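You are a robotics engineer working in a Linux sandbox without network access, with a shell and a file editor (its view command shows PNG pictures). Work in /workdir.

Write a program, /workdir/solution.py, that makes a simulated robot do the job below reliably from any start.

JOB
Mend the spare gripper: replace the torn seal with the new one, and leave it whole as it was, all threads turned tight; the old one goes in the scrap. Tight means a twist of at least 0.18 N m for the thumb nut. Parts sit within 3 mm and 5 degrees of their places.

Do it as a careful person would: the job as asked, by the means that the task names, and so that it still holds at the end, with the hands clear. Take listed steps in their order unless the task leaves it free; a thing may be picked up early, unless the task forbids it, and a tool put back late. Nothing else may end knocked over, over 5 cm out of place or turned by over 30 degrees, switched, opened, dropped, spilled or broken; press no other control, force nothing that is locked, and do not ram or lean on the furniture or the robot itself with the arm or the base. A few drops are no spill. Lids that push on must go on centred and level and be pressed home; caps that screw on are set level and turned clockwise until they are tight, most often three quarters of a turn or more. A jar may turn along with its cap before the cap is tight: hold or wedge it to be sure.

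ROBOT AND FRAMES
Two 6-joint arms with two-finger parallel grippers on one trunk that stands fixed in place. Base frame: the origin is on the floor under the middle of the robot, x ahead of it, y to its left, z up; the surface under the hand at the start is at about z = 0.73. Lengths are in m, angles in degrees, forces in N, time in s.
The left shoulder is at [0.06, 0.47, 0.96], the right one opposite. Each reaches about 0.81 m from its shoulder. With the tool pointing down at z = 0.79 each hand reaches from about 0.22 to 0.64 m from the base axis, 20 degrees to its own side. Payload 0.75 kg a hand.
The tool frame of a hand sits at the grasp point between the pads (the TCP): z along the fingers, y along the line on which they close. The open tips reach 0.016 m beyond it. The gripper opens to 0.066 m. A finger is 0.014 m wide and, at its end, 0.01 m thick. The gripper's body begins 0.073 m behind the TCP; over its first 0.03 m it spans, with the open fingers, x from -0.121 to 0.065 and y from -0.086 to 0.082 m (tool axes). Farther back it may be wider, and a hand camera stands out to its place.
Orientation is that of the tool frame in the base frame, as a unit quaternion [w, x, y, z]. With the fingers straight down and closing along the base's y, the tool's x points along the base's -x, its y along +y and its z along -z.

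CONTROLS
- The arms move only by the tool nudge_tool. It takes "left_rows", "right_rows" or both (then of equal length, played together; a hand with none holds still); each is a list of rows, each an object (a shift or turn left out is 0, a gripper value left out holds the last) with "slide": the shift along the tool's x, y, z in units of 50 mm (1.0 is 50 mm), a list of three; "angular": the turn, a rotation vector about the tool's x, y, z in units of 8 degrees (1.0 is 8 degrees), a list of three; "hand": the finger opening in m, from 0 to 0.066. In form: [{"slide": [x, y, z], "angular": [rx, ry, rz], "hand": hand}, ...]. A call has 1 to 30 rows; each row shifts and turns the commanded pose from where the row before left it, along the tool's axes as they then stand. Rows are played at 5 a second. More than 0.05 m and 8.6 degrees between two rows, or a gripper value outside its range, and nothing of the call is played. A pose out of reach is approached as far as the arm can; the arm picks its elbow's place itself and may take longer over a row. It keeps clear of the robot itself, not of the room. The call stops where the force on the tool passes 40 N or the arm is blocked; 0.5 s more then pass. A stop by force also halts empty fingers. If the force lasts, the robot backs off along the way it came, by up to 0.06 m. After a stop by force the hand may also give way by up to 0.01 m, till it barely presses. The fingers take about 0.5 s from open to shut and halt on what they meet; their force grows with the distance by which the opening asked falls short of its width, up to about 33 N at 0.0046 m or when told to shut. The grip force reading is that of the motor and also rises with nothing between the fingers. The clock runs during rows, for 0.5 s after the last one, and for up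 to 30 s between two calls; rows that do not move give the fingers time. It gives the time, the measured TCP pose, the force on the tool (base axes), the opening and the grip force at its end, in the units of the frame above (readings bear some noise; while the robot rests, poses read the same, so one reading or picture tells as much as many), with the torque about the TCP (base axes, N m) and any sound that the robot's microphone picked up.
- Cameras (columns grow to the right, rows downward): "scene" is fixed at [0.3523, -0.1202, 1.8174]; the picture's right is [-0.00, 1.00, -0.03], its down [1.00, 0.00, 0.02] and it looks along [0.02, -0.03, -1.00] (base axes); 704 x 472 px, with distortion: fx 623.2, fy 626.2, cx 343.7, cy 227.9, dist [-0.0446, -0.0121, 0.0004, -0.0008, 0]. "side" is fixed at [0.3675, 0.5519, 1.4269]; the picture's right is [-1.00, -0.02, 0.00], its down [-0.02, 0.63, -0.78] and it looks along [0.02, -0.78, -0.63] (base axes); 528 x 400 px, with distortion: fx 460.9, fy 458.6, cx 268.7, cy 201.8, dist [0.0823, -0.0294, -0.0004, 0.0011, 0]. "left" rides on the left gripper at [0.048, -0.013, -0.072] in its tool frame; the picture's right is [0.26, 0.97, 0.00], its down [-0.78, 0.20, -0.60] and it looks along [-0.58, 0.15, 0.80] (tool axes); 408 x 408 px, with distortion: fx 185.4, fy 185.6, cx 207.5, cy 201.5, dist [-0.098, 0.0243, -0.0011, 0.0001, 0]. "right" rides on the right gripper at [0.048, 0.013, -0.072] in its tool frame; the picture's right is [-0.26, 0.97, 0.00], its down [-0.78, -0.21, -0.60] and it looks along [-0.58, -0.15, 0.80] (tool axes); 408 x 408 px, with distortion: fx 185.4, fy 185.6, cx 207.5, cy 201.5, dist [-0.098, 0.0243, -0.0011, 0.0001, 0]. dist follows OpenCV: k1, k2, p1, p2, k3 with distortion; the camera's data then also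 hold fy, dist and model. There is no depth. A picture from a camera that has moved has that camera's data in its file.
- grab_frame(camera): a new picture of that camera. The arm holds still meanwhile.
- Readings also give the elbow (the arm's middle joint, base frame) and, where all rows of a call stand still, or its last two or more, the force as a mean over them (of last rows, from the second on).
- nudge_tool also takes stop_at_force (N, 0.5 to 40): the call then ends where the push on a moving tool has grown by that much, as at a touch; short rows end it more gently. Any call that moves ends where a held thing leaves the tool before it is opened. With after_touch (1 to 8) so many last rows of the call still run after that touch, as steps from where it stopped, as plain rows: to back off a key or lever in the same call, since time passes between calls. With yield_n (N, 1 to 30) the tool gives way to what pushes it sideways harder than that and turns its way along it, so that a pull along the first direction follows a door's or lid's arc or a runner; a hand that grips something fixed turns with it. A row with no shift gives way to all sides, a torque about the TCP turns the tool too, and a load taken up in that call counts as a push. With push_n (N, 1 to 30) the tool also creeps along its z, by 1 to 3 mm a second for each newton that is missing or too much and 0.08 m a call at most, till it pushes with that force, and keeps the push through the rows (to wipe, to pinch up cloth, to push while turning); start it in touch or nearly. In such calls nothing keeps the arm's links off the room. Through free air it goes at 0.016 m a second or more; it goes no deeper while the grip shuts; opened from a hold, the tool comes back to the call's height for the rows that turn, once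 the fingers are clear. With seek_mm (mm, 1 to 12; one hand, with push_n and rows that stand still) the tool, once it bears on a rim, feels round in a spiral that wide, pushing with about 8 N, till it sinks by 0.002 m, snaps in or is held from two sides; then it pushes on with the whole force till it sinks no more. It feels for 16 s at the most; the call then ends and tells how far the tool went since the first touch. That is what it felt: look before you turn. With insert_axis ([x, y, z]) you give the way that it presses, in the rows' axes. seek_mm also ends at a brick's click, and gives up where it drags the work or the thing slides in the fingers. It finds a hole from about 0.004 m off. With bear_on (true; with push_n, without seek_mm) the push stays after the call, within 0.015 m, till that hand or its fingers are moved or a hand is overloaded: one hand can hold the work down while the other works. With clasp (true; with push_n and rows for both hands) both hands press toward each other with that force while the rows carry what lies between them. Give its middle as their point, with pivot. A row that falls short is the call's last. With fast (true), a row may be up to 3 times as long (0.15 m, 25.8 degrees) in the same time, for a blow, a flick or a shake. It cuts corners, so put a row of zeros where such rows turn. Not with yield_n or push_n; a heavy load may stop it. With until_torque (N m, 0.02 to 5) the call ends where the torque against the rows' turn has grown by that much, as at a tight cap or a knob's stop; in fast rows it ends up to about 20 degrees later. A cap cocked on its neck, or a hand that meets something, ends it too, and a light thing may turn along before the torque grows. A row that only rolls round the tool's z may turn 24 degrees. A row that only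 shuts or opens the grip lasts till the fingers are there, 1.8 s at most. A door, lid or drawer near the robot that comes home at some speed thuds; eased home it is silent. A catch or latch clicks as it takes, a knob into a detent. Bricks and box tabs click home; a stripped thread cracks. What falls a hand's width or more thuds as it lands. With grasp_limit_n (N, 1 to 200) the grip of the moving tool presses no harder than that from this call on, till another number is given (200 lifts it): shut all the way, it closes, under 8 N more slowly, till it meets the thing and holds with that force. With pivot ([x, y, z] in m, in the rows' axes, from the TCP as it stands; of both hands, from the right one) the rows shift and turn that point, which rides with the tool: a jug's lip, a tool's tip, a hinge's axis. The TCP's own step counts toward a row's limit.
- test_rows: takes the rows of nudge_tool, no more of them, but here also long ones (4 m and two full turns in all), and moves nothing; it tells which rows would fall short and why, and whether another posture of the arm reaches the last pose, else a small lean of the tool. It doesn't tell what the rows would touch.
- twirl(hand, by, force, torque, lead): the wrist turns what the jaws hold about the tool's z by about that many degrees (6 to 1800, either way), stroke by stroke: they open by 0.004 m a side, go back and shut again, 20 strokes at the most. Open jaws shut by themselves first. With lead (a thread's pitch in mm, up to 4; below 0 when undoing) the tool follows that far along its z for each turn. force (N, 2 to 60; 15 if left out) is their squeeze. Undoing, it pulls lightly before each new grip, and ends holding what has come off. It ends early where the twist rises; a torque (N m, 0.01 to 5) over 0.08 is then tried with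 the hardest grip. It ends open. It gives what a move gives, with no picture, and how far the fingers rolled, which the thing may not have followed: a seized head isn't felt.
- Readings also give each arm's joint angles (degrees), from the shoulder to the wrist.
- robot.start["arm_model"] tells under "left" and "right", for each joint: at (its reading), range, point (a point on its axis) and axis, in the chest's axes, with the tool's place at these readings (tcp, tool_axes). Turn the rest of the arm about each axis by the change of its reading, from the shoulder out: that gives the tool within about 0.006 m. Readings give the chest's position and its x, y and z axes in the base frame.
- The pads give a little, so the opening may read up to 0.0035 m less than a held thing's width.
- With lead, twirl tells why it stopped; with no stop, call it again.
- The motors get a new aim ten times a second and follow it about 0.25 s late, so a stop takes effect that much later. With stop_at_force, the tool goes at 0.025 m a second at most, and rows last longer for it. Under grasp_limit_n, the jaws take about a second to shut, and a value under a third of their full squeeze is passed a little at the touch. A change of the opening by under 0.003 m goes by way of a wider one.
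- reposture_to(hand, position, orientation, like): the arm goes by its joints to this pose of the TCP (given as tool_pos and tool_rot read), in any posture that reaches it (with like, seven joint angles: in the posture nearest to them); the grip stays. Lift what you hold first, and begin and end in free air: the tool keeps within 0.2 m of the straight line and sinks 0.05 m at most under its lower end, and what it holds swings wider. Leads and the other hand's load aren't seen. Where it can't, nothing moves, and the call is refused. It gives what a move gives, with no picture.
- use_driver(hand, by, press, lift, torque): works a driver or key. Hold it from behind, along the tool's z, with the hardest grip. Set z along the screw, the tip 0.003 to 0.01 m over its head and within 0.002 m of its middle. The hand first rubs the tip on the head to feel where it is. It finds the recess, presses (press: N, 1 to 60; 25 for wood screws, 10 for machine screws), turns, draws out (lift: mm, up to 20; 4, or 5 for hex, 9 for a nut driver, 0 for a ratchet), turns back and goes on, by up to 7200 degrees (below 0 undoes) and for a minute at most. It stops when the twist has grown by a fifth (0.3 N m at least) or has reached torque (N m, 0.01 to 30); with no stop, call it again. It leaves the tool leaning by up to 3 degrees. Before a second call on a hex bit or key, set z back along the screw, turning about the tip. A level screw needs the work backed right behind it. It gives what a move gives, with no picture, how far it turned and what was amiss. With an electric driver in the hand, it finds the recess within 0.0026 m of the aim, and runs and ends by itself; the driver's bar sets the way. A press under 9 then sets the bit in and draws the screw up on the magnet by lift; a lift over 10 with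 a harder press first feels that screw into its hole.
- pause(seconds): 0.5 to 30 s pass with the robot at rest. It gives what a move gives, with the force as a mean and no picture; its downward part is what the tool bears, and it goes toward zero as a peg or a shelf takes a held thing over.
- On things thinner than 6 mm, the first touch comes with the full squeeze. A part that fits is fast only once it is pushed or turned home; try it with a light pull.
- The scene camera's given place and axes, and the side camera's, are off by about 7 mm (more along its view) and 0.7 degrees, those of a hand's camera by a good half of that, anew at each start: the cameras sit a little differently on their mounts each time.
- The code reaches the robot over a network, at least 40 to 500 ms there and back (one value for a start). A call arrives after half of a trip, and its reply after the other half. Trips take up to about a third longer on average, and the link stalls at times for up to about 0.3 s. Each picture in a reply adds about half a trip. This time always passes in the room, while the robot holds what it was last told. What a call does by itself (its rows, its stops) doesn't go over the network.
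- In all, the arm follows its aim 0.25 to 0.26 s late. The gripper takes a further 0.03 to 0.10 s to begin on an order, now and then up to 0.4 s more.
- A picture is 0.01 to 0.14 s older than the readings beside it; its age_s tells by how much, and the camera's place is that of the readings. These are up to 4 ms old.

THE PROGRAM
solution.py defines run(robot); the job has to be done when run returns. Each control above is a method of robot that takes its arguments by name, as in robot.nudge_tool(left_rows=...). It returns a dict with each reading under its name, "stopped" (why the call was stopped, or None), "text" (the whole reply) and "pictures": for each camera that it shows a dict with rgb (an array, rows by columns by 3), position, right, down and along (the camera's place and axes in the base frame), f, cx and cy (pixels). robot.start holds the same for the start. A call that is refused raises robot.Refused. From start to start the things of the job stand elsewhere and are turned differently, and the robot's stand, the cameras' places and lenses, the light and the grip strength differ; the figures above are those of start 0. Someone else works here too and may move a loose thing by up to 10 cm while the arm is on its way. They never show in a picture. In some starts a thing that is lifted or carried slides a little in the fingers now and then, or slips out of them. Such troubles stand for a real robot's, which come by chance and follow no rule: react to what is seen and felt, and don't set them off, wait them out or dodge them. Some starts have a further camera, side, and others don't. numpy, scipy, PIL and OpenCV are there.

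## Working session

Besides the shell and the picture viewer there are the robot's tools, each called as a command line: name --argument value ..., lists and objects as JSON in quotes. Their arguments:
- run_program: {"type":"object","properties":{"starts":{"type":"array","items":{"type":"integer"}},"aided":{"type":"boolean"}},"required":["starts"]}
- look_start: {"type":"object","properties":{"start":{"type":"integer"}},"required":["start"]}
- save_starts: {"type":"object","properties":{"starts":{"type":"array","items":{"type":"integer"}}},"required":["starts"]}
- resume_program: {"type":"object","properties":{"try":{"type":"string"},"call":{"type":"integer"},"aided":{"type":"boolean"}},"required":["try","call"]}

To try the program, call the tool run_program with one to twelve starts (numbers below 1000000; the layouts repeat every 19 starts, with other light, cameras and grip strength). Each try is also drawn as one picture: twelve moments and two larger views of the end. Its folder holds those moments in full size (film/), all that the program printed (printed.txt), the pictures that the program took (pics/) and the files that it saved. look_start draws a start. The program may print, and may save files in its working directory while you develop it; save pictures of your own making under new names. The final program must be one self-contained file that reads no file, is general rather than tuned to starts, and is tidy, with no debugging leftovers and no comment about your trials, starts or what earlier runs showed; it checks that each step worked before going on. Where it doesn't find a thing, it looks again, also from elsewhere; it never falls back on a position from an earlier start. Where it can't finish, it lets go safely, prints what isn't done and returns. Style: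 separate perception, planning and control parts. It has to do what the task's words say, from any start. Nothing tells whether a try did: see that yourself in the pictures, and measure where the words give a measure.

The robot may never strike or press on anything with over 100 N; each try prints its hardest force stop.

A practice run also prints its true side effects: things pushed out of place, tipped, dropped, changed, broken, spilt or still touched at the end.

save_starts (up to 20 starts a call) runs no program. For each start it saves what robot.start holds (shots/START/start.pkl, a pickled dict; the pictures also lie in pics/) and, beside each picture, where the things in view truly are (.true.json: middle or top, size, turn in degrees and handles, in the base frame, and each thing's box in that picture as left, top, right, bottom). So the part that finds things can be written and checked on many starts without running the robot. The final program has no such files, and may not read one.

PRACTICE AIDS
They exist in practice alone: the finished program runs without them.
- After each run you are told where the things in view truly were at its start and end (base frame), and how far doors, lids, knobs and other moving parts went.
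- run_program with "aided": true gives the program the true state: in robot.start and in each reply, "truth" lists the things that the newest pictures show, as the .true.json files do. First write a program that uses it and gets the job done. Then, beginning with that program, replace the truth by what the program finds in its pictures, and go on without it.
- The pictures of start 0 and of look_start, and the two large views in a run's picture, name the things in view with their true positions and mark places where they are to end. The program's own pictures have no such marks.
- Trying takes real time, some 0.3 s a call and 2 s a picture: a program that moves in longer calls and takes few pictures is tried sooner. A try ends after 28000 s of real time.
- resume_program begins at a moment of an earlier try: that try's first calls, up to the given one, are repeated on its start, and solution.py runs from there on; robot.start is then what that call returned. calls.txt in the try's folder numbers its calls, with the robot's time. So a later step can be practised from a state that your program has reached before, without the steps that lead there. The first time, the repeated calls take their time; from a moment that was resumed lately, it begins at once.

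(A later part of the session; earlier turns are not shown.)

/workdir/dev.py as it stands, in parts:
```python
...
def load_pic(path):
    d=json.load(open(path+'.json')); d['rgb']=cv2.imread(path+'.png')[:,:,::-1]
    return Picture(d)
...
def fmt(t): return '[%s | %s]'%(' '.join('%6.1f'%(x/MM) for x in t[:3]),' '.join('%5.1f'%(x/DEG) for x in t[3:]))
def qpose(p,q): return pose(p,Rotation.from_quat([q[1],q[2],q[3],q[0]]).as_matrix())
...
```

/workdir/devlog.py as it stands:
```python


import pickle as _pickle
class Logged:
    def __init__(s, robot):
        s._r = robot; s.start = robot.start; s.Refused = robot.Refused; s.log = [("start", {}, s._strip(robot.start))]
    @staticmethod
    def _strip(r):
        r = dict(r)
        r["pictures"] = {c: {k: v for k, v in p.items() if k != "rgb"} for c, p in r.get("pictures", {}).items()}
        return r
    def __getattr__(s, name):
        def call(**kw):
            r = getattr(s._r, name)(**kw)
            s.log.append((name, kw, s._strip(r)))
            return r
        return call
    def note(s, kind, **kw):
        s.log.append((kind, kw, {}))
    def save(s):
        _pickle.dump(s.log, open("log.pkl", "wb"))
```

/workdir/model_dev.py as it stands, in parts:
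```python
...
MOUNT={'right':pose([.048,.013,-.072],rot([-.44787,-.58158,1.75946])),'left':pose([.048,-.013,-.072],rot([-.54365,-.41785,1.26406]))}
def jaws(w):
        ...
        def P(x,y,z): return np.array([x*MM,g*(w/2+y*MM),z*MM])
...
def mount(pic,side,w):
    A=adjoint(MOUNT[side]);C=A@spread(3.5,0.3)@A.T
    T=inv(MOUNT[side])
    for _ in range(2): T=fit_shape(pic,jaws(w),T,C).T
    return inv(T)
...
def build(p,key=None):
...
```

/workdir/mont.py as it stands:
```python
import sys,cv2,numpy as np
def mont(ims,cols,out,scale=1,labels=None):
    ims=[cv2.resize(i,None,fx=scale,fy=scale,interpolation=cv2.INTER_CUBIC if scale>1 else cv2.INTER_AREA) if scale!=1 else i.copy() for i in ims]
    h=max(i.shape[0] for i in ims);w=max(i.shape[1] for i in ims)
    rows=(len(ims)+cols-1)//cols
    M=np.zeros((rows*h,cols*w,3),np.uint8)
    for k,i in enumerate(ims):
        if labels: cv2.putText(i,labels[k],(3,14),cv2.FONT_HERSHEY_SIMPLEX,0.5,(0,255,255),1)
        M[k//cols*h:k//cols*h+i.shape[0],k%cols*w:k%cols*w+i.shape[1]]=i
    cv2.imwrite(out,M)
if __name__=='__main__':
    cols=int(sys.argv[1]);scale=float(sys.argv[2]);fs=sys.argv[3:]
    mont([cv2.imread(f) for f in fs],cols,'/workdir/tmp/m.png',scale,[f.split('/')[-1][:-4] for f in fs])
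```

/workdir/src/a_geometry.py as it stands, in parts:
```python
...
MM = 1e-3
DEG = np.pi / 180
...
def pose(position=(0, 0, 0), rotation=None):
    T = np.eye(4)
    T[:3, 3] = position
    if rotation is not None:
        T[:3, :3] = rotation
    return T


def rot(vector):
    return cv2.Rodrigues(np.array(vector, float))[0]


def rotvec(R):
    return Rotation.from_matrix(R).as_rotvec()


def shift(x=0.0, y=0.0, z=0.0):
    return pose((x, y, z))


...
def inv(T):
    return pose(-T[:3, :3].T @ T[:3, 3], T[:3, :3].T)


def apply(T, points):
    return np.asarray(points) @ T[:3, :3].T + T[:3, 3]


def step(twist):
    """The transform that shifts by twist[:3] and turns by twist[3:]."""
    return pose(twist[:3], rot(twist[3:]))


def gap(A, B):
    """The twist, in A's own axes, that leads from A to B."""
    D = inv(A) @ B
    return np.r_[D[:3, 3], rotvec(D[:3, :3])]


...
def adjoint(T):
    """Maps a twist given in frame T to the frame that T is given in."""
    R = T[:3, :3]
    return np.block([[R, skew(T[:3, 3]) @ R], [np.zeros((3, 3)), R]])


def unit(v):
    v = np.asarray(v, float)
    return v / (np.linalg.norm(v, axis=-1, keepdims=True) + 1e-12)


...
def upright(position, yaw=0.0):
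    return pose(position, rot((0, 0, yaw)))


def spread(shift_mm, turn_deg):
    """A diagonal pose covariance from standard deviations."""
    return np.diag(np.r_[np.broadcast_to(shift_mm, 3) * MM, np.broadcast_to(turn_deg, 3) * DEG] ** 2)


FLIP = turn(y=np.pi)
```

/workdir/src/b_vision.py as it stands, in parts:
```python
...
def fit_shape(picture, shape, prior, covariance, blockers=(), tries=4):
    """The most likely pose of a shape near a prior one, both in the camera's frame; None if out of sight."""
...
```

```bash
cd /workdir; cat >> dev.py <<'E'
def load_run(d):
    log=pickle.load(open(d+'/log.pkl','rb'))
    files=sorted(f[:-4] for f in glob.glob(d+'/pics/*.png') if not os.path.basename(f).startswith('000_'))
    k=0
    for name,kw,r in log:
        for c in (r.get('pictures') or {}):
            if name=='start': r['pictures'][c]['file']=d+'/pics/000_'+c
            else:
                assert files[k].endswith(c),(files[k],c); r['pictures'][c]['file']=files[k];k+=1
    return log
E
cat > kin_dev.py <<'E'
from model_dev import *
class Kin:
    def __init__(s,m,chest):
        J=[0,1,3,4,5,6];s.J=J
        s.at=np.array(m['at'])[J]*DEG;s.pt=np.array(m['point'])[J]+chest;s.ax=unit(np.array(m['axis'])[J])
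        s.tool=pose(np.array(m['tcp'])+chest,Rotation.from_matrix(np.array(m['tool_axes']).T).as_matrix())
    def fk(s,q):
        T=np.eye(4);P=[];A=[]
        for p,a,d in zip(s.pt,s.ax,q-s.at):
            P.append(apply(T,p));A.append(T[:3,:3]@a);R=rot(a*d);T=T@pose(p-R@p,R)
        T=T@s.tool;P=np.array(P);A=np.array(A)
        return T,np.r_[np.cross(A,T[:3,3]-P).T,A.T],P,A
    def ik(s,T,q):
        for _ in range(8):
            C,J,_,_=s.fk(q);q=q+np.linalg.solve(J,np.r_[T[:3,3]-C[:3,3],rotvec(T[:3,:3]@C[:3,:3].T)])
        return q
E
cat > t3.py <<'E'
from kin_dev import *
par=pickle.load(open('tmp/par.pkl','rb'))[0];par['nr']=12.4
S=build(par)
for run in ('003_start7','003_start0'):
    log=load_run('runs/'+run);st=log[0][2]
    K=Kin(st['arm_model']['right'],np.array(st['chest position']))
    c=[t['centre'] for t in st['truth'] if t['name']=='cover plate'][0];W=upright((c[0],c[1],.73))
    M=None;E=np.eye(4);D=[]
    for name,kw,r in log[1:]:
        if name in('nudge_tool','pause'): last=r
        if name=='cmd': cmd=kw['T']
        if name=='grab_frame':
            p=load_pic(r['pictures']['right']['file']);w=last['right_gripper_width']
            if M is None: M=mount(p,'right',w)
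            Tr=p.reported@inv(MOUNT['right'])
            bl=[(jaws(w),inv(M),1*MM)]
            Tw=pose(Tr[:3,3]+E[:3,3],E[:3,:3]@Tr[:3,:3])
            T=inv(Tw@M)@W;A=adjoint(inv(W)@Tw)
            for sd in ((6,2),(4,1),(3,1),(3,1)):
                F=fit_shape(p,S,T,A@spread(*sd)@A.T,bl);T=F.T
            Tt=W@inv(T)@inv(M)
            E=pose(Tt[:3,3]-Tr[:3,3],Tt[:3,:3]@Tr[:3,:3].T)
            q0=np.array(last['right_joint angles'])[K.J]*DEG
            q=K.ik(Tr,q0);qt=K.ik(Tt,q);qc=K.ik(cmd,q);qr=K.ik(qpose(last['right_tool_pos'],last['right_tool_rot']),q)
            A=adjoint(inv(Tt)@W)
            D.append(dict(Tr=Tr,Tt=Tt,q=q,qt=qt,qc=qc,qr=qr,q0=q0,last=last,cov=A@F.covariance@A.T,match=F.match))
            print('%.2f'%F.match,fmt(np.r_[E[:3,3],rotvec(E[:3,:3])]),'dq',(qt-q)/DEG,'q',np.round(q/DEG),'fk',(qr-q0)/DEG) if len(D)<34 else 0
    pickle.dump((K.__dict__,D),open(f'tmp/{run}.pkl','wb'))
E
time python3 t3.py
```

```text
0.80 [   6.3   -5.4   -0.2 |  -4.3  -1.1  -0.3] dq [ 0.57  1.97 -2.84 -3.67  3.41  0.69] q [49. 19. 70. -0. 92. 48.] fk [ 0.03 -0.09  0.17  0.02 -0.13 -0.07]
0.81 [   6.3   -5.4    0.0 |  -4.3  -1.1   0.2] dq [ 0.56  1.83 -2.71 -3.67  3.43  0.63] q [49. 20. 77. -0. 83. 48.] fk [-0.03 -0.03  0.12 -0.1  -0.11 -0.07]
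0.79 [   7.7   -6.0   -0.0 |  -4.1  -1.3   0.5] dq [ 0.32  1.68 -2.31 -3.52  3.23  0.33] q [54. 15. 86. -0. 80. 53.] fk [ 0.07 -0.09  0.04 -0.05 -0.04  0.05]
0.82 [   9.5   -4.8    2.0 |  -3.7  -1.8   0.0] dq [ 0.11  1.56 -2.1  -3.3   2.92 -0.04] q [ 60.   9.  92. -14.  72.  63.] fk [ 0.04  0.03  0.07 -0.01  0.06  0.02]
0.82 [   8.4   -5.1    3.6 |  -4.3  -1.7  -0.1] dq [ 0.44  1.83 -2.52 -3.83  3.18  0.43] q [ 52.  16.  82. -10.  94.  52.] fk [-0.04 -0.09  0.19  0.06 -0.09 -0.05]
0.77 [   4.9   -5.3   -3.6 |  -4.2  -0.8   0.8] dq [ 0.48  1.68 -2.32 -3.54  3.26  0.76] q [49. 14. 86. 10. 70. 47.] fk [-0.04  0.03  0.01  0.09 -0.12 -0.11]
0.77 [   6.1   -5.3   -0.3 |  -4.4  -1.0  -0.0] dq [ 0.6   1.92 -2.76 -3.68  3.48  0.81] q [48. 19. 76. -0. 85.  3.] fk [-0.07 -0.09  0.15  0.05 -0.12  0.01]
0.78 [   5.7   -5.7    0.0 |  -4.4  -1.0   0.0] dq [ 0.6   1.79 -2.62 -3.67  3.45  0.68] q [ 48.  19.  75.  -0.  85. -42.] fk [-0.06  0.01  0.07  0.02  0.06 -0.08]
0.81 [   5.4   -5.8   -0.1 |  -4.4  -0.6   0.6] dq [ 0.64  1.68 -2.25 -3.66  3.14  0.67] q [ 43.  13.  90.  -0.  78. -47.] fk [-0.   -0.05  0.05 -0.    0.02 -0.07]
0.86 [   5.1   -6.6   -0.3 |  -4.1  -0.7  -0.4] dq [ 0.52  1.54 -1.98 -3.48  2.8   0.7 ] q [ 43.  11.  77.  -0.  93. -47.] fk [ 0.09  0.01  0.08 -0.1  -0.09  0.08]
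0.85 [  -0.2   -3.9   -3.5 |  -4.3   1.1   2.0] dq [ 1.13  1.66 -2.28 -4.22  3.26  1.69] q [ 27.   1. 111.  20.  60. -72.] fk [ 0.02 -0.06  0.08 -0.03 -0.05 -0.04]
0.84 [   4.7   -4.6    0.6 |  -4.3  -0.5  -0.2] dq [ 0.85  1.61 -2.08 -3.79  3.06  1.19] q [ 38.   6.  95. -10.  67. -49.] fk [ 0.03 -0.04  0.02 -0.04 -0.    0.05]
0.82 [   4.6   -7.4    0.6 |  -4.7  -0.2   0.7] dq [ 0.67  1.58 -2.15 -3.68  3.21  1.05] q [ 38.   7.  94.   9.  90. -53.] fk [-0.04 -0.13  0.2   0.   -0.08 -0.06]
0.90 [   4.1   -5.8    1.1 |  -4.6   0.6   1.8] dq [ 0.92  1.65 -2.38 -4.1   3.6   1.01] q [ 30.   6. 113.   0.  60. -60.] fk [ 0.06 -0.    0.01 -0.11 -0.03  0.12]
0.88 [   2.7   -5.5    0.3 |  -4.0   0.8   2.2] dq [ 0.75  1.24 -2.03 -4.1   3.54  1.25] q [ 30.  16. 118.  -0.  46. -60.] fk [ 0.   -0.04  0.15 -0.02 -0.2   0.02]
0.87 [   3.4   -7.0    0.5 |  -3.8   0.7   2.6] dq [ 0.32  1.17 -1.77 -3.78  3.55  0.52] q [ 38.   7. 133.  -0.  40. -41.] fk [ 0.06 -0.05  0.12 -0.12 -0.1   0.16]
0.87 [   3.5   -4.5    1.0 |  -4.3   0.8   2.2] dq [ 0.94  1.43 -2.67 -4.37  3.84  1.27] q [ 25.  26. 102.   0.  52. -75.] fk [-0.07 -0.06  0.02  0.06 -0.01 -0.01]
0.79 [   2.4   -5.2    1.3 |  -4.7   0.7   0.1] dq [ 1.04  1.76 -2.65 -3.87  3.58  1.39] q [ 25.  14.  85.  -0.  82. -75.] fk [ 0.04 -0.03  0.07 -0.02  0.05 -0.02]
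0.84 [   5.3   -5.7    0.2 |  -4.5  -1.1  -0.2] dq [ 0.7   1.85 -2.74 -3.82  3.56  0.82] q [ 48.  19.  72.  -0.  89. -87.] fk [-0.04  0.03  0.06  0.06  0.06  0.04]
0.83 [   5.4   -5.5   -0.1 |  -4.7  -0.9  -0.3] dq [ 0.71  2.18 -3.28 -3.88  3.92  0.76] q [  47.   22.   67.   -0.   91. -123.] fk [ 0.02  0.01  0.08 -0.06 -0.07 -0.06]
0.79 [   4.7   -4.9    0.2 |  -4.5  -1.1  -0.4] dq [ 0.83  1.94 -2.97 -3.89  3.6   1.03] q [ 47.  22.  67.  -0.  91. -44.] fk [-0.02 -0.09  0.15  0.04 -0.03 -0.06]
0.81 [   6.3   -5.4   -0.3 |  -4.4  -1.1  -0.3] dq [ 0.57  1.95 -2.8  -3.7   3.39  0.76] q [48. 21. 71. -0. 90. 48.] fk [ 0.08 -0.07  0.1  -0.1  -0.1  -0.01]
0.84 [   6.5   -5.7   -0.2 |  -4.4  -1.2  -0.3] dq [ 0.56  1.93 -2.78 -3.77  3.39  0.76] q [48. 21. 71. -0. 90. 93.] fk [-0.03 -0.02  0.01  0.04  0.03  0.04]
0.84 [   6.0   -5.8   -0.1 |  -4.4  -1.5  -0.2] dq [ 0.64  1.8  -2.72 -3.92  3.38  0.72] q [ 51.  25.  67.  -0.  89. 140.] fk [-0.06 -0.01  0.11  0.02 -0.06  0.03]
0.82 [   6.1   -5.6   -0.4 |  -4.4  -1.6  -0.2] dq [ 0.61  2.01 -3.16 -3.89  3.72  0.73] q [ 53.  30.  62.  -0.  88. 142.] fk [ 0.07 -0.01  0.   -0.07  0.09  0.  ]
0.81 [   5.8   -4.9   -0.0 |  -4.3  -1.7  -0.6] dq [ 0.61  3.04 -5.36 -3.87  5.    0.56] q [ 56.  40.  45.  -0.  95. 145.] fk [ 0.04 -0.06  0.14 -0.13 -0.04  0.04]
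0.79 [   6.5   -5.3   -0.1 |  -4.3  -1.1  -0.2] dq [ 0.56  2.   -2.91 -3.69  3.47  0.71] q [49. 21. 71. -0. 89. 49.] fk [-0.03 -0.17  0.21  0.05 -0.16  0.06]
0.88 [   5.9   -5.5   -0.1 |  -4.6  -0.5   0.5] dq [ 0.64  2.03 -2.75 -3.68  3.63  0.61] q [ 44.  14.  86.  -0.  81. -46.] fk [-0.02  0.01  0.09  0.01 -0.04 -0.06]
0.77 [   5.6   -6.2    0.4 |  -4.3  -0.6   0.4] dq [ 0.54  1.65 -2.28 -3.53  3.19  0.62] q [ 44.  14.  87.   0.  82. -46.] fk [-0.02  0.01  0.05  0.04  0.09  0.01]
0.87 [   5.9   -5.8    0.2 |  -4.5  -0.7   0.4] dq [ 0.6   1.82 -2.51 -3.68  3.41  0.72] q [ 44.  13.  87.  -1.  80. -45.] fk [-0.05 -0.08  0.1  -0.02 -0.1  -0.04]
0.81 [   5.8   -5.7    0.2 |  -4.5  -0.7   0.4] dq [ 0.64  1.8  -2.47 -3.69  3.35  0.65] q [ 44.  13.  87.  -1.  80. -46.] fk [-0.05 -0.04  0.05  0.03 -0.13 -0.06]
0.89 [   6.1   -5.4    0.2 |  -4.7  -0.6   0.4] dq [ 0.65  2.07 -2.82 -3.72  3.65  0.6 ] q [ 44.  14.  85.  -1.  82. -44.] fk [-0.01  0.02 -0.03 -0.02  0.01  0.05]
0.92 [   4.9   -5.4    0.0 |  -4.6  -1.0   0.1] dq [ 0.85  1.73 -2.41 -3.95  3.28  1.13] q [ 44.  16.  81.  -0.  83. -46.] fk [ 0.03 -0.09  0.09 -0.09 -0.07 -0.09]
0.73 [   1.4    3.5   -1.4 |  -2.3  -2.9   5.6] dq [ 1.69  0.33 -0.2  -3.74 -0.68 -4.21] q [44. 28. 57.  0. 96. 44.] fk [ 0.01  0.08 -0.08  0.    0.1   0.09]
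0.75 [   1.5    3.2   -1.3 |  -2.4  -2.9   6.2] dq [ 1.63  0.31 -0.18 -3.68 -0.66 -4.3 ] q [44. 28. 65.  0. 87. 44.] fk [-0.03  0.04  0.05  0.09 -0.06 -0.08]
0.79 [   2.1    3.4   -1.1 |  -2.1  -2.8   6.5] dq [ 1.61  0.53 -0.55 -3.57 -0.35 -4.35] q [48. 22. 78.  0. 82. 48.] fk [-0.03  0.08 -0.04  0.    0.09 -0.01]
0.79 [   2.4    5.6    2.3 |  -3.0  -2.8   6.5] dq [ 1.56  0.65 -0.83 -3.45 -0.1  -4.5 ] q [ 53.  14.  85. -12.  73.  56.] fk [ 0.08  0.02  0.07 -0.12 -0.12  0.01]
0.78 [   3.1    3.5    0.9 |  -2.4  -1.7   6.1] dq [ 1.66  0.51 -0.49 -3.67 -0.3  -4.32] q [ 47.  23.  72. -10.  97.  46.] fk [ 0.05  0.02 -0.01 -0.03 -0.02 -0.05]
0.77 [   0.2    3.3   -2.8 |  -2.3  -4.0   6.1] dq [ 1.73  0.39 -0.39 -3.81 -0.57 -4.09] q [44. 21. 76. 11. 74. 42.] fk [-0.04 -0.02  0.    0.03 -0.02 -0.06]
0.77 [   1.6    3.7   -1.8 |  -2.5  -2.6   5.8] dq [ 1.66  0.69 -0.73 -3.65 -0.18 -4.1 ] q [44. 27. 63.  0. 90. -1.] fk [ 0.06  0.03 -0.14 -0.04  0.08 -0.01]
0.87 [   0.7    4.0   -1.1 |  -2.6  -2.9   5.9] dq [ 1.83  0.45 -0.44 -3.82 -0.37 -4.1 ] q [ 44.  27.  63.  -0.  90. -46.] fk [ 0.04 -0.01  0.09 -0.03 -0.13 -0.  ]
0.82 [   1.1    2.8   -1.1 |  -2.7  -2.5   6.5] dq [ 1.83  0.27 -0.12 -3.79 -0.52 -4.03] q [ 38.  20.  79.   0.  82. -52.] fk [ 0.02  0.04 -0.03  0.06 -0.01 -0.03]
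0.82 [   1.4    2.2   -1.0 |  -2.5  -2.5   5.6] dq [ 1.7   0.09  0.13 -3.63 -0.75 -4.24] q [ 38.  20.  64.   0.  97. -52.] fk [ 0.   -0.11  0.14  0.07 -0.14  0.03]
0.85 [  -1.9    1.2   -3.4 |  -3.5  -3.4   6.9] dq [ 2.09 -0.04 -0.04 -4.37 -0.61 -3.65] q [ 23.  10. 101.  21.  64. -75.] fk [ 0.   -0.03 -0.01 -0.07 -0.05  0.02]
0.88 [   0.9    4.1    1.2 |  -4.3  -2.5   6.2] dq [ 1.99  0.17  0.03 -4.23 -0.43 -3.63] q [ 34.  13.  85.  -8.  69. -54.] fk [ 0.01  0.    0.04 -0.05 -0.   -0.01]
0.82 [   0.5    0.3   -2.7 |  -1.7  -2.4   6.1] dq [ 1.83 -0.09  0.3  -3.59 -0.81 -3.97] q [ 34.  14.  84.   8.  94. -57.] fk [ 0.06 -0.07  0.06 -0.06 -0.01 -0.01]
0.88 [   0.8    1.4    0.0 |  -3.2  -1.8   7.6] dq [ 2.    0.07 -0.04 -4.21 -0.23 -3.65] q [ 27.  14. 103.   0.  63. -63.] fk [ 0.04  0.11 -0.12  0.03  0.1  -0.02]
0.86 [  -0.2    1.4   -0.9 |  -2.8  -1.7   8.3] dq [ 1.79 -0.01  0.3  -4.23 -0.61 -3.8 ] q [ 27.  22. 108.   0.  50. -63.] fk [-0.01  0.07 -0.1  -0.02 -0.01 -0.06]
0.77 [  -0.9    0.5   -0.5 |  -2.1  -1.6   8.6] dq [ 1.79 -0.12  0.37 -3.94 -0.47 -3.9 ] q [ 33.  13. 124.   0.  43. -48.] fk [ 0.03  0.08 -0.04  0.   -0.02  0.1 ]
0.85 [   1.3    1.4   -0.6 |  -3.2  -1.8   8.2] dq [ 1.68  0.05  0.12 -4.4  -0.67 -4.16] q [ 23.  33.  89.   0.  58. -78.] fk [ 0.02  0.03 -0.02 -0.03  0.02 -0.01]
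0.81 [   0.6    0.6   -0.2 |  -3.4  -1.8   6.1] dq [ 1.7  -0.18  0.4  -3.91 -0.65 -4.11] q [ 22.  24.  71.   0.  87. -78.] fk [ 0.01  0.05  0.02  0.05 -0.    0.07]
0.86 [   0.6    3.8   -1.0 |  -2.6  -2.9   5.7] dq [ 1.87  0.41 -0.39 -3.96 -0.39 -4.12] q [ 44.  28.  58.   0.  94. -91.] fk [-0.04 -0.03  0.    0.08 -0.07 -0.05]
0.84 [   0.1    3.5   -1.3 |  -2.8  -2.8   5.6] dq [ 1.85  0.29 -0.14 -3.98 -0.46 -4.2 ] q [  42.   31.   52.    0.   96. -128.] fk [ 0.05 -0.04  0.05 -0.04  0.    0.01]
0.90 [  -0.1    4.3   -1.3 |  -2.7  -3.0   5.4] dq [ 1.91  0.26 -0.1  -3.98 -0.61 -3.93] q [ 42.  32.  52.   0.  97. -48.] fk [-0.01 -0.1   0.18 -0.01 -0.14  0.11]
0.76 [   1.9    3.4   -1.7 |  -2.3  -2.5   5.7] dq [ 1.54  0.59 -0.6  -3.53 -0.33 -4.37] q [44. 29. 58. -0. 95. 44.] fk [ 0.07  0.08 -0.15 -0.08  0.04  0.12]
0.82 [   1.2    3.2   -0.9 |  -2.4  -2.9   5.7] dq [ 1.7   0.29 -0.24 -3.8  -0.56 -4.17] q [44. 29. 58.  0. 95. 88.] fk [ 0.08  0.   -0.02 -0.04 -0.1   0.05]
0.90 [   0.5    3.0   -1.3 |  -2.2  -3.2   5.7] dq [ 1.67 -0.1   0.51 -3.82 -1.15 -4.19] q [ 46.  33.  53.  -0.  94. 136.] fk [ 0.06  0.02 -0.08 -0.08  0.04  0.01]
0.86 [   0.5    3.5   -1.5 |  -2.2  -3.2   5.5] dq [ 1.62  0.22 -0.02 -3.81 -0.76 -4.2 ] q [ 49.  39.  46.  -0.  95. 138.] fk [ 0.03 -0.06  0.04  0.02 -0.09  0.  ]
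0.80 [  -1.3    4.5   -1.5 |  -1.8  -3.1   4.9] dq [ 1.64 -0.3   0.98 -3.72 -1.34 -4.32] q [ 51.  55.  17.  -0. 109. 141.] fk [-0.02 -0.4   0.72  0.02 -0.42  0.05]
0.74 [   1.6    3.4   -1.4 |  -2.3  -2.7   5.7] dq [ 1.62  0.45 -0.42 -3.64 -0.48 -4.26] q [44. 29. 58.  0. 95. 44.] fk [ 0.01  0.06 -0.07 -0.12 -0.01  0.06]
0.89 [   0.9    3.1   -0.9 |  -2.8  -2.6   6.3] dq [ 1.89  0.3  -0.2  -3.9  -0.42 -3.98] q [ 39.  22.  75.   0.  84. -51.] fk [ 0.02  0.06 -0.06  0.08  0.11  0.03]
0.87 [   0.9    3.1   -1.0 |  -2.8  -2.5   6.3] dq [ 1.97  0.41 -0.36 -3.99 -0.21 -3.91] q [ 39.  22.  75.   0.  87. -50.] fk [ 0.03  0.05 -0.01  0.04  0.04 -0.09]
0.88 [   1.1    3.3   -1.0 |  -2.8  -2.6   6.3] dq [ 1.91  0.39 -0.33 -3.9  -0.35 -3.93] q [ 40.  21.  76.   0.  84. -49.] fk [ 0.01  0.07 -0.05  0.01  0.04  0.06]
0.88 [   1.3    3.2   -1.1 |  -2.8  -2.6   6.4] dq [ 1.87  0.4  -0.32 -3.87 -0.37 -4.05] q [ 40.  21.  75.  -0.  84. -50.] fk [ 0.01  0.1  -0.09 -0.02  0.08  0.03]
0.87 [   1.3    3.3   -0.8 |  -2.9  -2.5   6.3] dq [ 1.9   0.49 -0.48 -3.93 -0.18 -4.  ] q [ 40.  22.  73.  -1.  86. -49.] fk [ 0.02 -0.03  0.07 -0.04 -0.09  0.04]
0.93 [   1.0    3.6   -1.4 |  -2.8  -2.6   6.2] dq [ 1.86  0.43 -0.33 -3.86 -0.4  -4.14] q [ 40.  24.  69.   0.  87. -50.] fk [ 0.03  0.11 -0.12  0.03  0.06  0.08]
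real	1m22.959s
user	2m5.874s
sys	0m0.515s
```

```bash
cd /workdir; cat > t4.py <<'E'
from kin_dev import *
for run in ('003_start7','003_start0'):
    kd,D=pickle.load(open(f'tmp/{run}.pkl','rb'));K=Kin.__new__(Kin);K.__dict__=kd
    from scipy.optimize import least_squares
    def grav(q):
        T,J,P,A=K.fk(q)
        pts=[((P[1]+P[2])/2,.8),((P[2]+P[3])/2,.55),((P[3]+P[4])/2,.3),(P[5]*.7+.3*T[:3,3],.9)];first=[1,2,3,5]
        return np.array([sum(m*np.cross(A[j],c-P[j])[2]*-9.81 for (c,m),f in zip(pts,first) if f>=j) for j in range(6)])
    G=np.array([grav(d['q']) for d in D]);print('grav',G.mean(0),G.std(0))
    sg=np.array([np.clip((d['qc']-d['qr'])/(.1*DEG),-1,1) for d in D])
    for mode in ('off','off+mount','off+mount+flex','all'):
        def f(x,raw=False):
            r=[]
            for d,g,s in zip(D,G,sg):
                q=d['q']+x[:6]*DEG+(x[12:18]*(g-G.mean(0))*DEG if mode in('off+mount+flex','all') else 0)+(x[18:24]*s*DEG if mode=='all' else 0)
                T=K.fk(q)[0]
                if mode!='off': T=T@step(x[6:12]*np.r_[[MM]*3,[DEG]*3])
                e=gap(T,d['Tt']);r.append(e if raw else e/np.r_[[.3*MM]*3,[.12*DEG]*3])
            return np.array(r) if raw else np.r_[np.ravel(r),x[:6]/5,x[6:9]/1,x[9:12]/.3,x[12:18]/.5,x[18:]/.3]
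        r=least_squares(f,np.zeros(24),loss='soft_l1',max_nfev=15)
        print(run,mode,'res',fmt(f(r.x,True).std(0)),'\n   ',r.x)
    # stiffness
    tau=[];dq=[]
    for d in D:
        T,J,_,_=K.fk(d['qr']);l=d['last']
        tau.append(J.T@np.r_[l['right_wrist_force'],l['right_moment']]);dq.append((d['qc']-d['qr'])/DEG)
    tau=np.array(tau);dq=np.array(dq)
    for j in range(6):
        k=np.polyfit(dq[:,j]*DEG,tau[:,j],1);print(j,'k',k,'corr %.2f'%np.corrcoef(dq[:,j],tau[:,j])[0,1],'dq pct',np.percentile(dq[:,j],[0,10,30,50,70,90,100]),'tau',np.percentile(tau[:,j],[0,10,50,90,100]))
    for a,b in list(zip(D[27:],D[28:]))[:12]: print('move',(b['qc']-a['qr'])/DEG,'left',(b['qc']-b['qr'])/DEG)
E
time python3 t4.py
```

```text
grav [ 0.    6.65  3.81  0.01 -0.   -0.  ] [0.   0.68 0.27 0.08 0.07 0.  ]
003_start7 off res [   0.9    0.8    0.9 |   0.1   0.2   0.1] 
    [ 0.62  1.74 -2.39 -3.68  3.24  0.71  0.    0.    0.    0.    0.    0.    0.    0.    0.    0.    0.    0.    0.    0.    0.    0.    0.    0.  ]
003_start7 off+mount res [   0.8    0.6    0.9 |   0.1   0.2   0.1] 
    [ 0.56  1.77 -1.87 -3.75  2.66  0.7  -0.42  0.41 -2.96 -0.11  0.03  0.    0.    0.    0.    0.    0.    0.    0.    0.    0.    0.    0.    0.  ]
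003_start7 off+mount+flex res [   0.8    0.6    0.5 |   0.1   0.2   0.1] 
    [ 0.54  1.84 -1.72 -3.72  2.47  0.69 -0.35  0.4  -4.34 -0.05  0.01  0.    0.   -0.14  0.12 -0.75 -0.33 -0.    0.    0.    0.    0.    0.    0.  ]
003_start7 all res [   0.8    0.6    0.5 |   0.1   0.2   0.1] 
    [ 0.54  1.84 -1.73 -3.73  2.48  0.69 -0.34  0.43 -4.29 -0.05  0.01  0.   -0.   -0.14  0.13 -0.72 -0.35 -0.    0.01 -0.01  0.    0.01 -0.01  0.01]
0 k [-2.51  0.02] corr -0.04 dq pct [-0.48 -0.28 -0.15 -0.02  0.06  0.23  0.43] tau [-0.56 -0.31  0.07  0.35  0.47]
1 k [1.83 0.17] corr 0.04 dq pct [-1.53 -1.12 -0.86 -0.38  0.2   0.46  0.61] tau [-1.01 -0.46  0.16  0.71  1.38]
2 k [-111.7    -0.14] corr -0.61 dq pct [-1.01 -0.58 -0.41  0.03  0.29  0.53  1.18] tau [-2.19 -1.97 -0.42  1.91  2.65]
3 k [-5.85  0.06] corr -0.14 dq pct [-0.11  0.05  0.26  0.33  0.39  0.53  0.68] tau [-0.31 -0.14  0.06  0.17  0.21]
4 k [26.39 -0.11] corr 0.17 dq pct [-0.94 -0.41 -0.28 -0.05  0.18  0.45  0.76] tau [-1.63 -1.28 -0.17  1.04  1.95]
5 k [-1.25 -0.  ] corr -0.23 dq pct [-0.83 -0.36 -0.19 -0.02  0.1   0.34  0.47] tau [-0.04 -0.03 -0.01  0.03  0.08]
move [ 0.05 -0.5  -0.01  0.64  1.84  0.46] left [ 0.05 -0.51 -0.17  0.32  0.51  0.19]
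move [ 0.79 -1.35  1.04 -0.41 -2.49  1.19] left [ 0.22 -0.96  0.2   0.24 -0.2   0.34]
move [ 0.06 -0.56 -1.34 -0.09  0.62 -1.02] left [ 0.06 -0.5  -0.7   0.26  0.15 -0.11]
move [ 0.22  1.23 -2.6  -0.14  2.59  2.04] left [ 0.19  0.46 -0.62  0.31  0.45  0.43]
move [-0.21  2.71 -4.16  1.6   0.74 -1.33] left [-0.16  0.43 -0.47  0.57 -0.08  0.02]
move [-1.12 -5.6   8.01 -2.52 -4.75  0.28] left [ 0.13 -0.87  0.38  0.03 -0.41  0.31]
move [-0.52  1.85 -2.87  4.18  0.31 -3.12] left [-0.02  0.5  -0.47  0.49  0.18  0.17]
move [ 0.76  0.38 -0.61 -0.93  1.73  1.46] left [ 0.42  0.33 -0.43 -0.03  0.15  0.47]
move [ 0.97 -0.49  1.25  0.16  1.01  1.  ] left [ 0.28 -0.47  0.23  0.33  0.18  0.13]
move [-1.65 -0.84  1.45  1.74 -3.54 -1.8 ] left [ 0.15 -0.86  0.08  0.49 -0.05  0.24]
move [ 1.64  0.06 -3.43 -0.04  5.19  1.66] left [ 0.01  0.15 -0.51  0.39  0.39 -0.09]
move [ 1.38 -0.79  0.05 -2.12  0.37  1.85] left [ 0.11 -0.76 -0.02  0.16  0.2   0.2 ]
grav [ 0.    7.43  3.83 -0.   -0.01  0.  ] [0.   0.66 0.24 0.08 0.07 0.  ]
003_start0 off res [   1.0    0.7    0.4 |   0.1   0.2   0.1] 
    [ 1.9   0.28 -0.13 -3.95 -0.54 -4.58  0.    0.    0.    0.    0.    0.    0.    0.    0.    0.    0.    0.    0.    0.    0.    0.    0.    0.  ]
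003_start0 off+mount res [   0.7    0.5    0.3 |   0.1   0.2   0.1] 
    [ 1.73  0.22 -0.03 -3.8  -0.68 -2.12 -0.71  0.54 -0.1  -0.09  0.17 -2.06  0.    0.    0.    0.    0.    0.    0.    0.    0.    0.    0.    0.  ]
003_start0 off+mount+flex res [   0.7    0.5    0.5 |   0.4   0.6   0.2] 
    [ 1.4   0.29 -0.24 -2.84 -0.44 -2.16 -0.18  0.07 -0.03  0.61  0.83 -2.15 -0.   -0.01 -0.25  0.03  0.   -0.    0.    0.    0.    0.    0.    0.  ]
003_start0 all res [   1.3    1.1    0.7 |   0.6   0.9   0.5] 
    [ 1.32  0.25 -0.24 -2.24 -0.4  -1.64 -0.18  0.08 -0.02  0.68  0.74 -1.63  0.   -0.   -0.26  0.02  0.   -0.    0.07  0.06 -0.01  0.59  0.02 -0.55]
0 k [2.35 0.04] corr 0.03 dq pct [-0.21 -0.09 -0.02  0.07  0.15  0.29  0.39] tau [-0.33 -0.24  0.05  0.31  0.47]
1 k [10.41  0.39] corr 0.21 dq pct [-2.1  -1.56 -1.21 -0.67 -0.14  0.21  0.45] tau [-0.98 -0.55  0.24  1.04  1.37]
2 k [-59.42   0.25] corr -0.47 dq pct [-0.91 -0.42 -0.04  0.26  0.58  0.88  4.24] tau [-2.32 -2.06  0.12  2.07  2.29]
3 k [-1.9   0.02] corr -0.07 dq pct [-0.59 -0.42 -0.24 -0.12 -0.07  0.1   0.18] tau [-0.17 -0.08  0.02  0.13  0.18]
4 k [42.52  0.08] corr 0.28 dq pct [-2.27 -0.61 -0.48 -0.28 -0.12  0.21  0.46] tau [-1.95 -1.5  -0.23  1.22  1.93]
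5 k [-1.17 -0.  ] corr -0.18 dq pct [-0.38 -0.19 -0.    0.1   0.15  0.38  0.61] tau [-0.05 -0.03 -0.01  0.03  0.05]
move [ 0.02 -0.87  0.22  0.1   1.74  0.52] left [ 0.02 -0.87  0.27 -0.06 -0.29  0.45]
move [ 0.64 -1.86  1.81 -0.59 -3.51  1.28] left [ 0.16 -1.48  0.86 -0.36 -0.6   0.13]
move [ 0.05 -0.98 -0.89 -0.66  0.29 -1.21] left [ 0.06 -1.01  0.04 -0.33 -0.35 -0.19]
move [ 0.28  0.82 -2.2  -0.9   2.31  2.01] left [ 0.17  0.45 -0.66 -0.28  0.38  0.4 ]
move [-0.1   3.   -4.93  1.08  1.2  -1.15] left [-0.11  0.16 -0.14  0.   -0.15 -0.18]
move [-1.28 -6.28  9.69 -2.88 -5.99 -0.32] left [-0.12 -1.21  0.42 -0.23 -0.27 -0.24]
move [-0.58  1.76 -3.53  3.85  1.21 -3.22] left [-0.09 -0.08  0.24 -0.07 -0.21 -0.14]
move [ 0.62 -0.29  0.23 -1.56  1.18  0.99] left [ 0.31 -0.23  0.18 -0.59 -0.08  0.1 ]
move [ 0.78 -1.22  2.21 -0.54  0.6   0.56] left [ 0.27 -1.2   0.38 -0.18  0.15  0.1 ]
move [-1.52 -1.43  1.42  1.42 -3.42 -1.62] left [ 0.1  -1.31  0.51 -0.   -0.28 -0.04]
move [ 1.52 -0.34 -3.18 -0.71  5.03  1.3 ] left [ 0.06 -0.29 -0.2  -0.12 -0.09  0.27]
move [ 1.27 -1.41  0.76 -2.58 -0.52  1.9 ] left [ 0.35 -1.23  0.58 -0.55 -0.42  0.59]
real	2m25.134s
user	2m22.723s
sys	0m0.187s
```

```bash
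cd /workdir; cat > exp1.py <<'E'
def qpose(p,q): return pose(p,Rotation.from_quat([q[1],q[2],q[3],q[0]]).as_matrix())
np.set_printoptions(precision=2,suppress=True,linewidth=170)
class Kin:
    def __init__(s,m,chest):
        J=[0,1,3,4,5,6];s.J=J
        s.at=np.array(m['at'])[J]*DEG;s.pt=np.array(m['point'])[J]+chest;s.ax=unit(np.array(m['axis'])[J])
        s.tool=pose(np.array(m['tcp'])+chest,Rotation.from_matrix(np.array(m['tool_axes']).T).as_matrix())
    def fk(s,q):
        T=np.eye(4);P=[];A=[]
        for p,a,d in zip(s.pt,s.ax,q-s.at):
            P.append(apply(T,p));A.append(T[:3,:3]@a);R=rot(a*d);T=T@pose(p-R@p,R)
        T=T@s.tool;P=np.array(P);A=np.array(A)
        return T,np.r_[np.cross(A,T[:3,3]-P).T,A.T],P,A
    def ik(s,T,q):
        for _ in range(5):
            C,J,_,_=s.fk(q);q=q+np.linalg.solve(J,np.r_[T[:3,3]-C[:3,3],rotvec(T[:3,:3]@C[:3,:3].T)])
        return q
class Arm0:
    def __init__(s,robot,side):
        s.robot,s.side=robot,side; s.last=robot.start; s.cmd=s.read()
        s.K=Kin(robot.start['arm_model'][side],np.array(robot.start['chest position']))
    def read(s): return qpose(s.last[s.side+'_tool_pos'],s.last[s.side+'_tool_rot'])
    def q(s): return s.K.ik(s.read(),np.array(s.last[s.side+'_joint angles'])[s.K.J]*DEG)
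    def play(s,Ts,**kw):
        rows=[]
        for N in Ts:
            g=gap(s.cmd,N);s.cmd=N
            rows.append({'slide':list(g[:3]/0.05),'angular':list(g[3:]/DEG/8)})
        s.last=s.robot.nudge_tool(**{s.side+'_rows':rows},**kw)
        s.robot.note('cmd',T=N,side=s.side)
    def go(s,T,ds=0.03,extra=0,**kw):
        d=gap(s.cmd,T)
        n=int(max(1,np.ceil(np.linalg.norm(d[:3])/ds),np.ceil(np.linalg.norm(d[3:])/DEG/8)))
        s.play([s.cmd@step(d*(i+1)/n) for i in range(n)]+[T]*extra,**kw)
def run(robot):
    robot=Logged(robot)
    c=[t['centre'] for t in robot.start['truth'] if t['name']=='cover plate'][0]
    R=Arm0(robot,'right');L=Arm0(robot,'left');K=R.K
    L.go(upright((0.3,0.3,1.05))@FLIP)
    rng=np.random.default_rng(1)
    def at(x,y,z,yaw): return upright((c[0]+x,c[1]+y,z),yaw*DEG)@FLIP
    T0=at(0,-.03,.98,90);R.go(T0,extra=2)
    q0=R.q()
    d=np.array([.22,.7,.5,.2,.35,.3])*DEG
    print('slow staircase')
    qc=K.ik(R.cmd,q0)
    for a in list(np.arange(0,3.1,.5))+list(np.arange(2.5,-3.1,-.5))+list(np.arange(-2.5,1.1,.5)):
        R.play([K.fk(qc+a*d)[0]]);print(a,(qc+a*d-R.q())/DEG,(R.q()-q0)/DEG)
    b=np.zeros(6)
    for name,amps in (('slow dither',np.repeat([1.6,-1.4,1.2,-1.05,.9,-.7,0],2)),('fast dither',[2.2,-2,1.8,-1.6,1.4,-1.2,1,-.8,.5,0]),('short dither',[1.3,1.3,-1.15,-1.15,1,1,-.8,-.8,0]),('comp',None),('comp2',None)):
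        print(name);E=[]
        for k in range(8):
            T=T0@shift(*rng.normal(size=3)*.002);qt=K.ik(T,q0);es=[]
            for it in range(3):
                if amps is not None:
                    R.play([K.fk(qt+b+a*d)[0] for a in amps]);b+=(qt-R.q())*(.8)
                else:
                    e=qt-R.q();push=np.clip(e/(.06*DEG),-1,1)*d*(1.0 if name=='comp' else 1.2)
                    R.play([K.fk(qt+b+a*push)[0] for a in (1,1,1,0)]);b+=(qt-R.q())*.4
                g=gap(T,R.read());es.append(g[:3]/MM)
            E.append(es);print(np.ravel(es),g[3:]/DEG,b/DEG)
        print(name,'rms',np.sqrt(np.mean(np.square(E),0)).ravel())
    for k in range(3):
        R.last=robot.pause(seconds=2);print(gap(T,R.read())[:3]/MM)
    robot.save()
E
cat src/a_geometry.py devlog.py exp1.py > solution.py
```

```text
(no output)
```

run_program --starts '[0]' --aided true

```text
start 0: the program ran to its end; ended at 311 s after 152 calls; force stops 0; side effects: none; picture: runs/004_start0/film.png
truly, at the start (base frame, m): seal middle [0.376, 0.017, 0.749], turned -83.0 degrees; cover plate middle [0.414, -0.13, 0.856], turned -90.0 degrees; thumb nut middle [0.414, -0.067, 0.869], turned -90.0 degrees; gripper finger middle [0.414, -0.107, 0.901], turned -90.0 degrees; thumb nut middle [0.414, -0.193, 0.869], turned -90.0 degrees; gripper finger middle [0.414, -0.153, 0.901], turned 90.0 degrees; torn seal middle [0.414, -0.13, 0.847], turned -90.0 degrees; scrap top [0.504, -0.4, 0.733], turned -90.0 degrees; seal block middle [0.376, 0.017, 0.737], turned -83.0 degrees
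truly, at the end (base frame, m): seal middle [0.376, 0.017, 0.749], turned -83.0 degrees; cover plate middle [0.414, -0.13, 0.856], turned -90.0 degrees; thumb nut middle [0.414, -0.067, 0.869], turned -90.0 degrees; gripper finger middle [0.414, -0.107, 0.901], turned -90.0 degrees; thumb nut middle [0.414, -0.193, 0.869], turned -90.0 degrees; gripper finger middle [0.414, -0.153, 0.901], turned 90.0 degrees; torn seal middle [0.414, -0.13, 0.847], turned -90.0 degrees; scrap top [0.504, -0.4, 0.733], turned -90.0 degrees; garnish board middle [0.349, 0.445, 0.803], turned 0.0 degrees; seal block middle [0.376, 0.017, 0.737], turned -83.0 degrees; garnish board middle [0.349, 0.49, 0.803], turned 0.0 degrees; leaflet middle [0.675, -0.026, 0.863], turned -104.0 degrees; garnish board middle [0.349, 0.535, 0.803], turned 0.0 degrees; scrap tray middle [0.504, -0.4, 0.745], turned -90.0 degrees; board block middle [0.349, 0.49, 0.743], turned -90.0 degrees; beaker middle [0.514, 0.445, 0.771], turned 90.0 degrees
69 -0.25 -1.34  0.79  0.25 -0.44] [0.16 0.   0.08] [ 0.16 -0.29 -0.41 -0.14  0.03 -0.01]
[-2.39 -1.1  -2.27  0.61  0.2   1.43 -1.09 -0.6   1.73] [-0.   -0.32 -0.16] [ 0.1  -0.69  0.09 -0.24  0.12  0.19]
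[ 1.93 -0.52 -0.    0.33  0.68  0.9  -0.67  1.38 -0.7 ] [ 0.   -0.16  0.32] [ 0.15 -0.32 -0.52 -0.33  0.35 -0.  ]
[-0.21 -0.95  0.6   0.79  1.05 -0.7  -0.21 -1.05 -2.8 ] [ 0.24 -0.08 -0.  ] [ 0.13 -0.27 -0.15 -0.06  0.04 -0.06]
short dither rms [1.25 1.04 2.03 0.87 0.64 0.88 0.64 1.03 1.52]
comp
[-1.18 -0.    1.39  0.52  0.8   3.29 -0.18 -0.1  -2.01] [ 0.08 -0.08 -0.16] [ 0.11 -0.4  -0.14 -0.15  0.03 -0.  ]
[ 2.11 -0.91 -0.44  0.11  0.69 -0.64  0.11 -0.41 -0.54] [ 0.08 -0.08  0.08] [ 0.22 -0.27 -0.23 -0.15  0.03  0.14]
[-0.08  1.79  0.35  0.02  0.79  1.15 -0.88  0.19  2.65] [-0.08  0.08 -0.16] [ 0.08 -0.39 -0.37 -0.13  0.    0.  ]
[-0.29 -1.54 -1.61 -0.99  0.66 -0.01  0.51 -0.44 -0.01] [-0.    0.   -0.16] [ 0.1  -0.43 -0.17 -0.14 -0.06  0.02]
[ 0.23  0.64  0.98  0.13 -0.56 -1.42  0.13  0.54  2.78] [-0.24 -0.08  0.16] [ 0.1  -0.42 -0.36 -0.13  0.08 -0.01]
[ 0.2   0.21 -1.54  0.4  -0.39 -1.34  0.4  -0.49 -1.24] [ 0.16 -0.16 -0.16] [ 0.18 -0.21 -0.39 -0.2   0.12  0.14]
[ 0.35 -0.81  1.49 -0.35  1.09  0.99  0.75 -0.11  0.89] [ 0.   -0.16  0.24] [ 0.22 -0.22 -0.62 -0.24  0.32  0.09]
[-0.48  0.89 -2.1   0.92 -0.41  1.5  -1.28 -0.81  1.5 ] [0.16 0.   0.08] [ 0.18 -0.4  -0.41 -0.18  0.15  0.07]
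comp rms [0.89 1.02 1.36 0.55 0.71 1.57 0.66 0.45 1.72]
comp2
[ 0.28 -0.27 -1.65 -1.12  0.13 -1.45  1.18  0.43  2.35] [-0.32  0.32 -0.  ] [ 0.2  -0.43 -0.31 -0.22 -0.01  0.03]
[ 0.23 -0.1   0.18 -0.27  0.4   0.08 -1.37 -1.8  -1.02] [ 0.16  0.   -0.16] [ 0.2  -0.56 -0.05 -0.23 -0.11  0.09]
[-1.85  0.76  0.96  1.55 -0.74 -2.24 -0.85  0.66  1.36] [-0.08 -0.08 -0.16] [ 0.15 -0.52 -0.12 -0.28  0.01  0.12]
[ 2.43  0.05 -0.27 -1.47 -0.25 -0.37  0.63 -0.25 -0.77] [-0.   -0.16 -0.16] [ 0.21 -0.34 -0.29 -0.24  0.15  0.18]
[ 0.19 -0.08  0.98 -0.61  1.12  0.08 -0.51 -0.58 -1.22] [-0.08  0.08  0.16] [ 0.18 -0.43 -0.14 -0.28 -0.01  0.15]
[ 0.41  0.48  1.3  -0.19 -0.52  0.7   0.91  0.98  0.5 ] [-0.08  0.08 -0.  ] [ 0.17 -0.4  -0.38 -0.23  0.11  0.13]
[-0.07  1.67 -0.27 -0.17 -2.33 -1.17  1.23  1.37  0.53] [-0.49  0.32 -0.  ] [ 0.18 -0.39 -0.32 -0.22 -0.09  0.08]
[ 1.36 -0.23  2.97 -2.44  0.67 -1.63  1.66  0.37 -0.03] [-0.16  0.    0.16] [ 0.17 -0.32 -0.53 -0.22  0.05  0.1 ]
comp2 rms [1.2  0.68 1.38 1.24 1.01 1.21 1.1  0.95 1.18]
[ 1.16 -0.13 -0.13]
[ 0.86 -0.03 -0.53]
[ 0.76 -0.03 -0.73]
```

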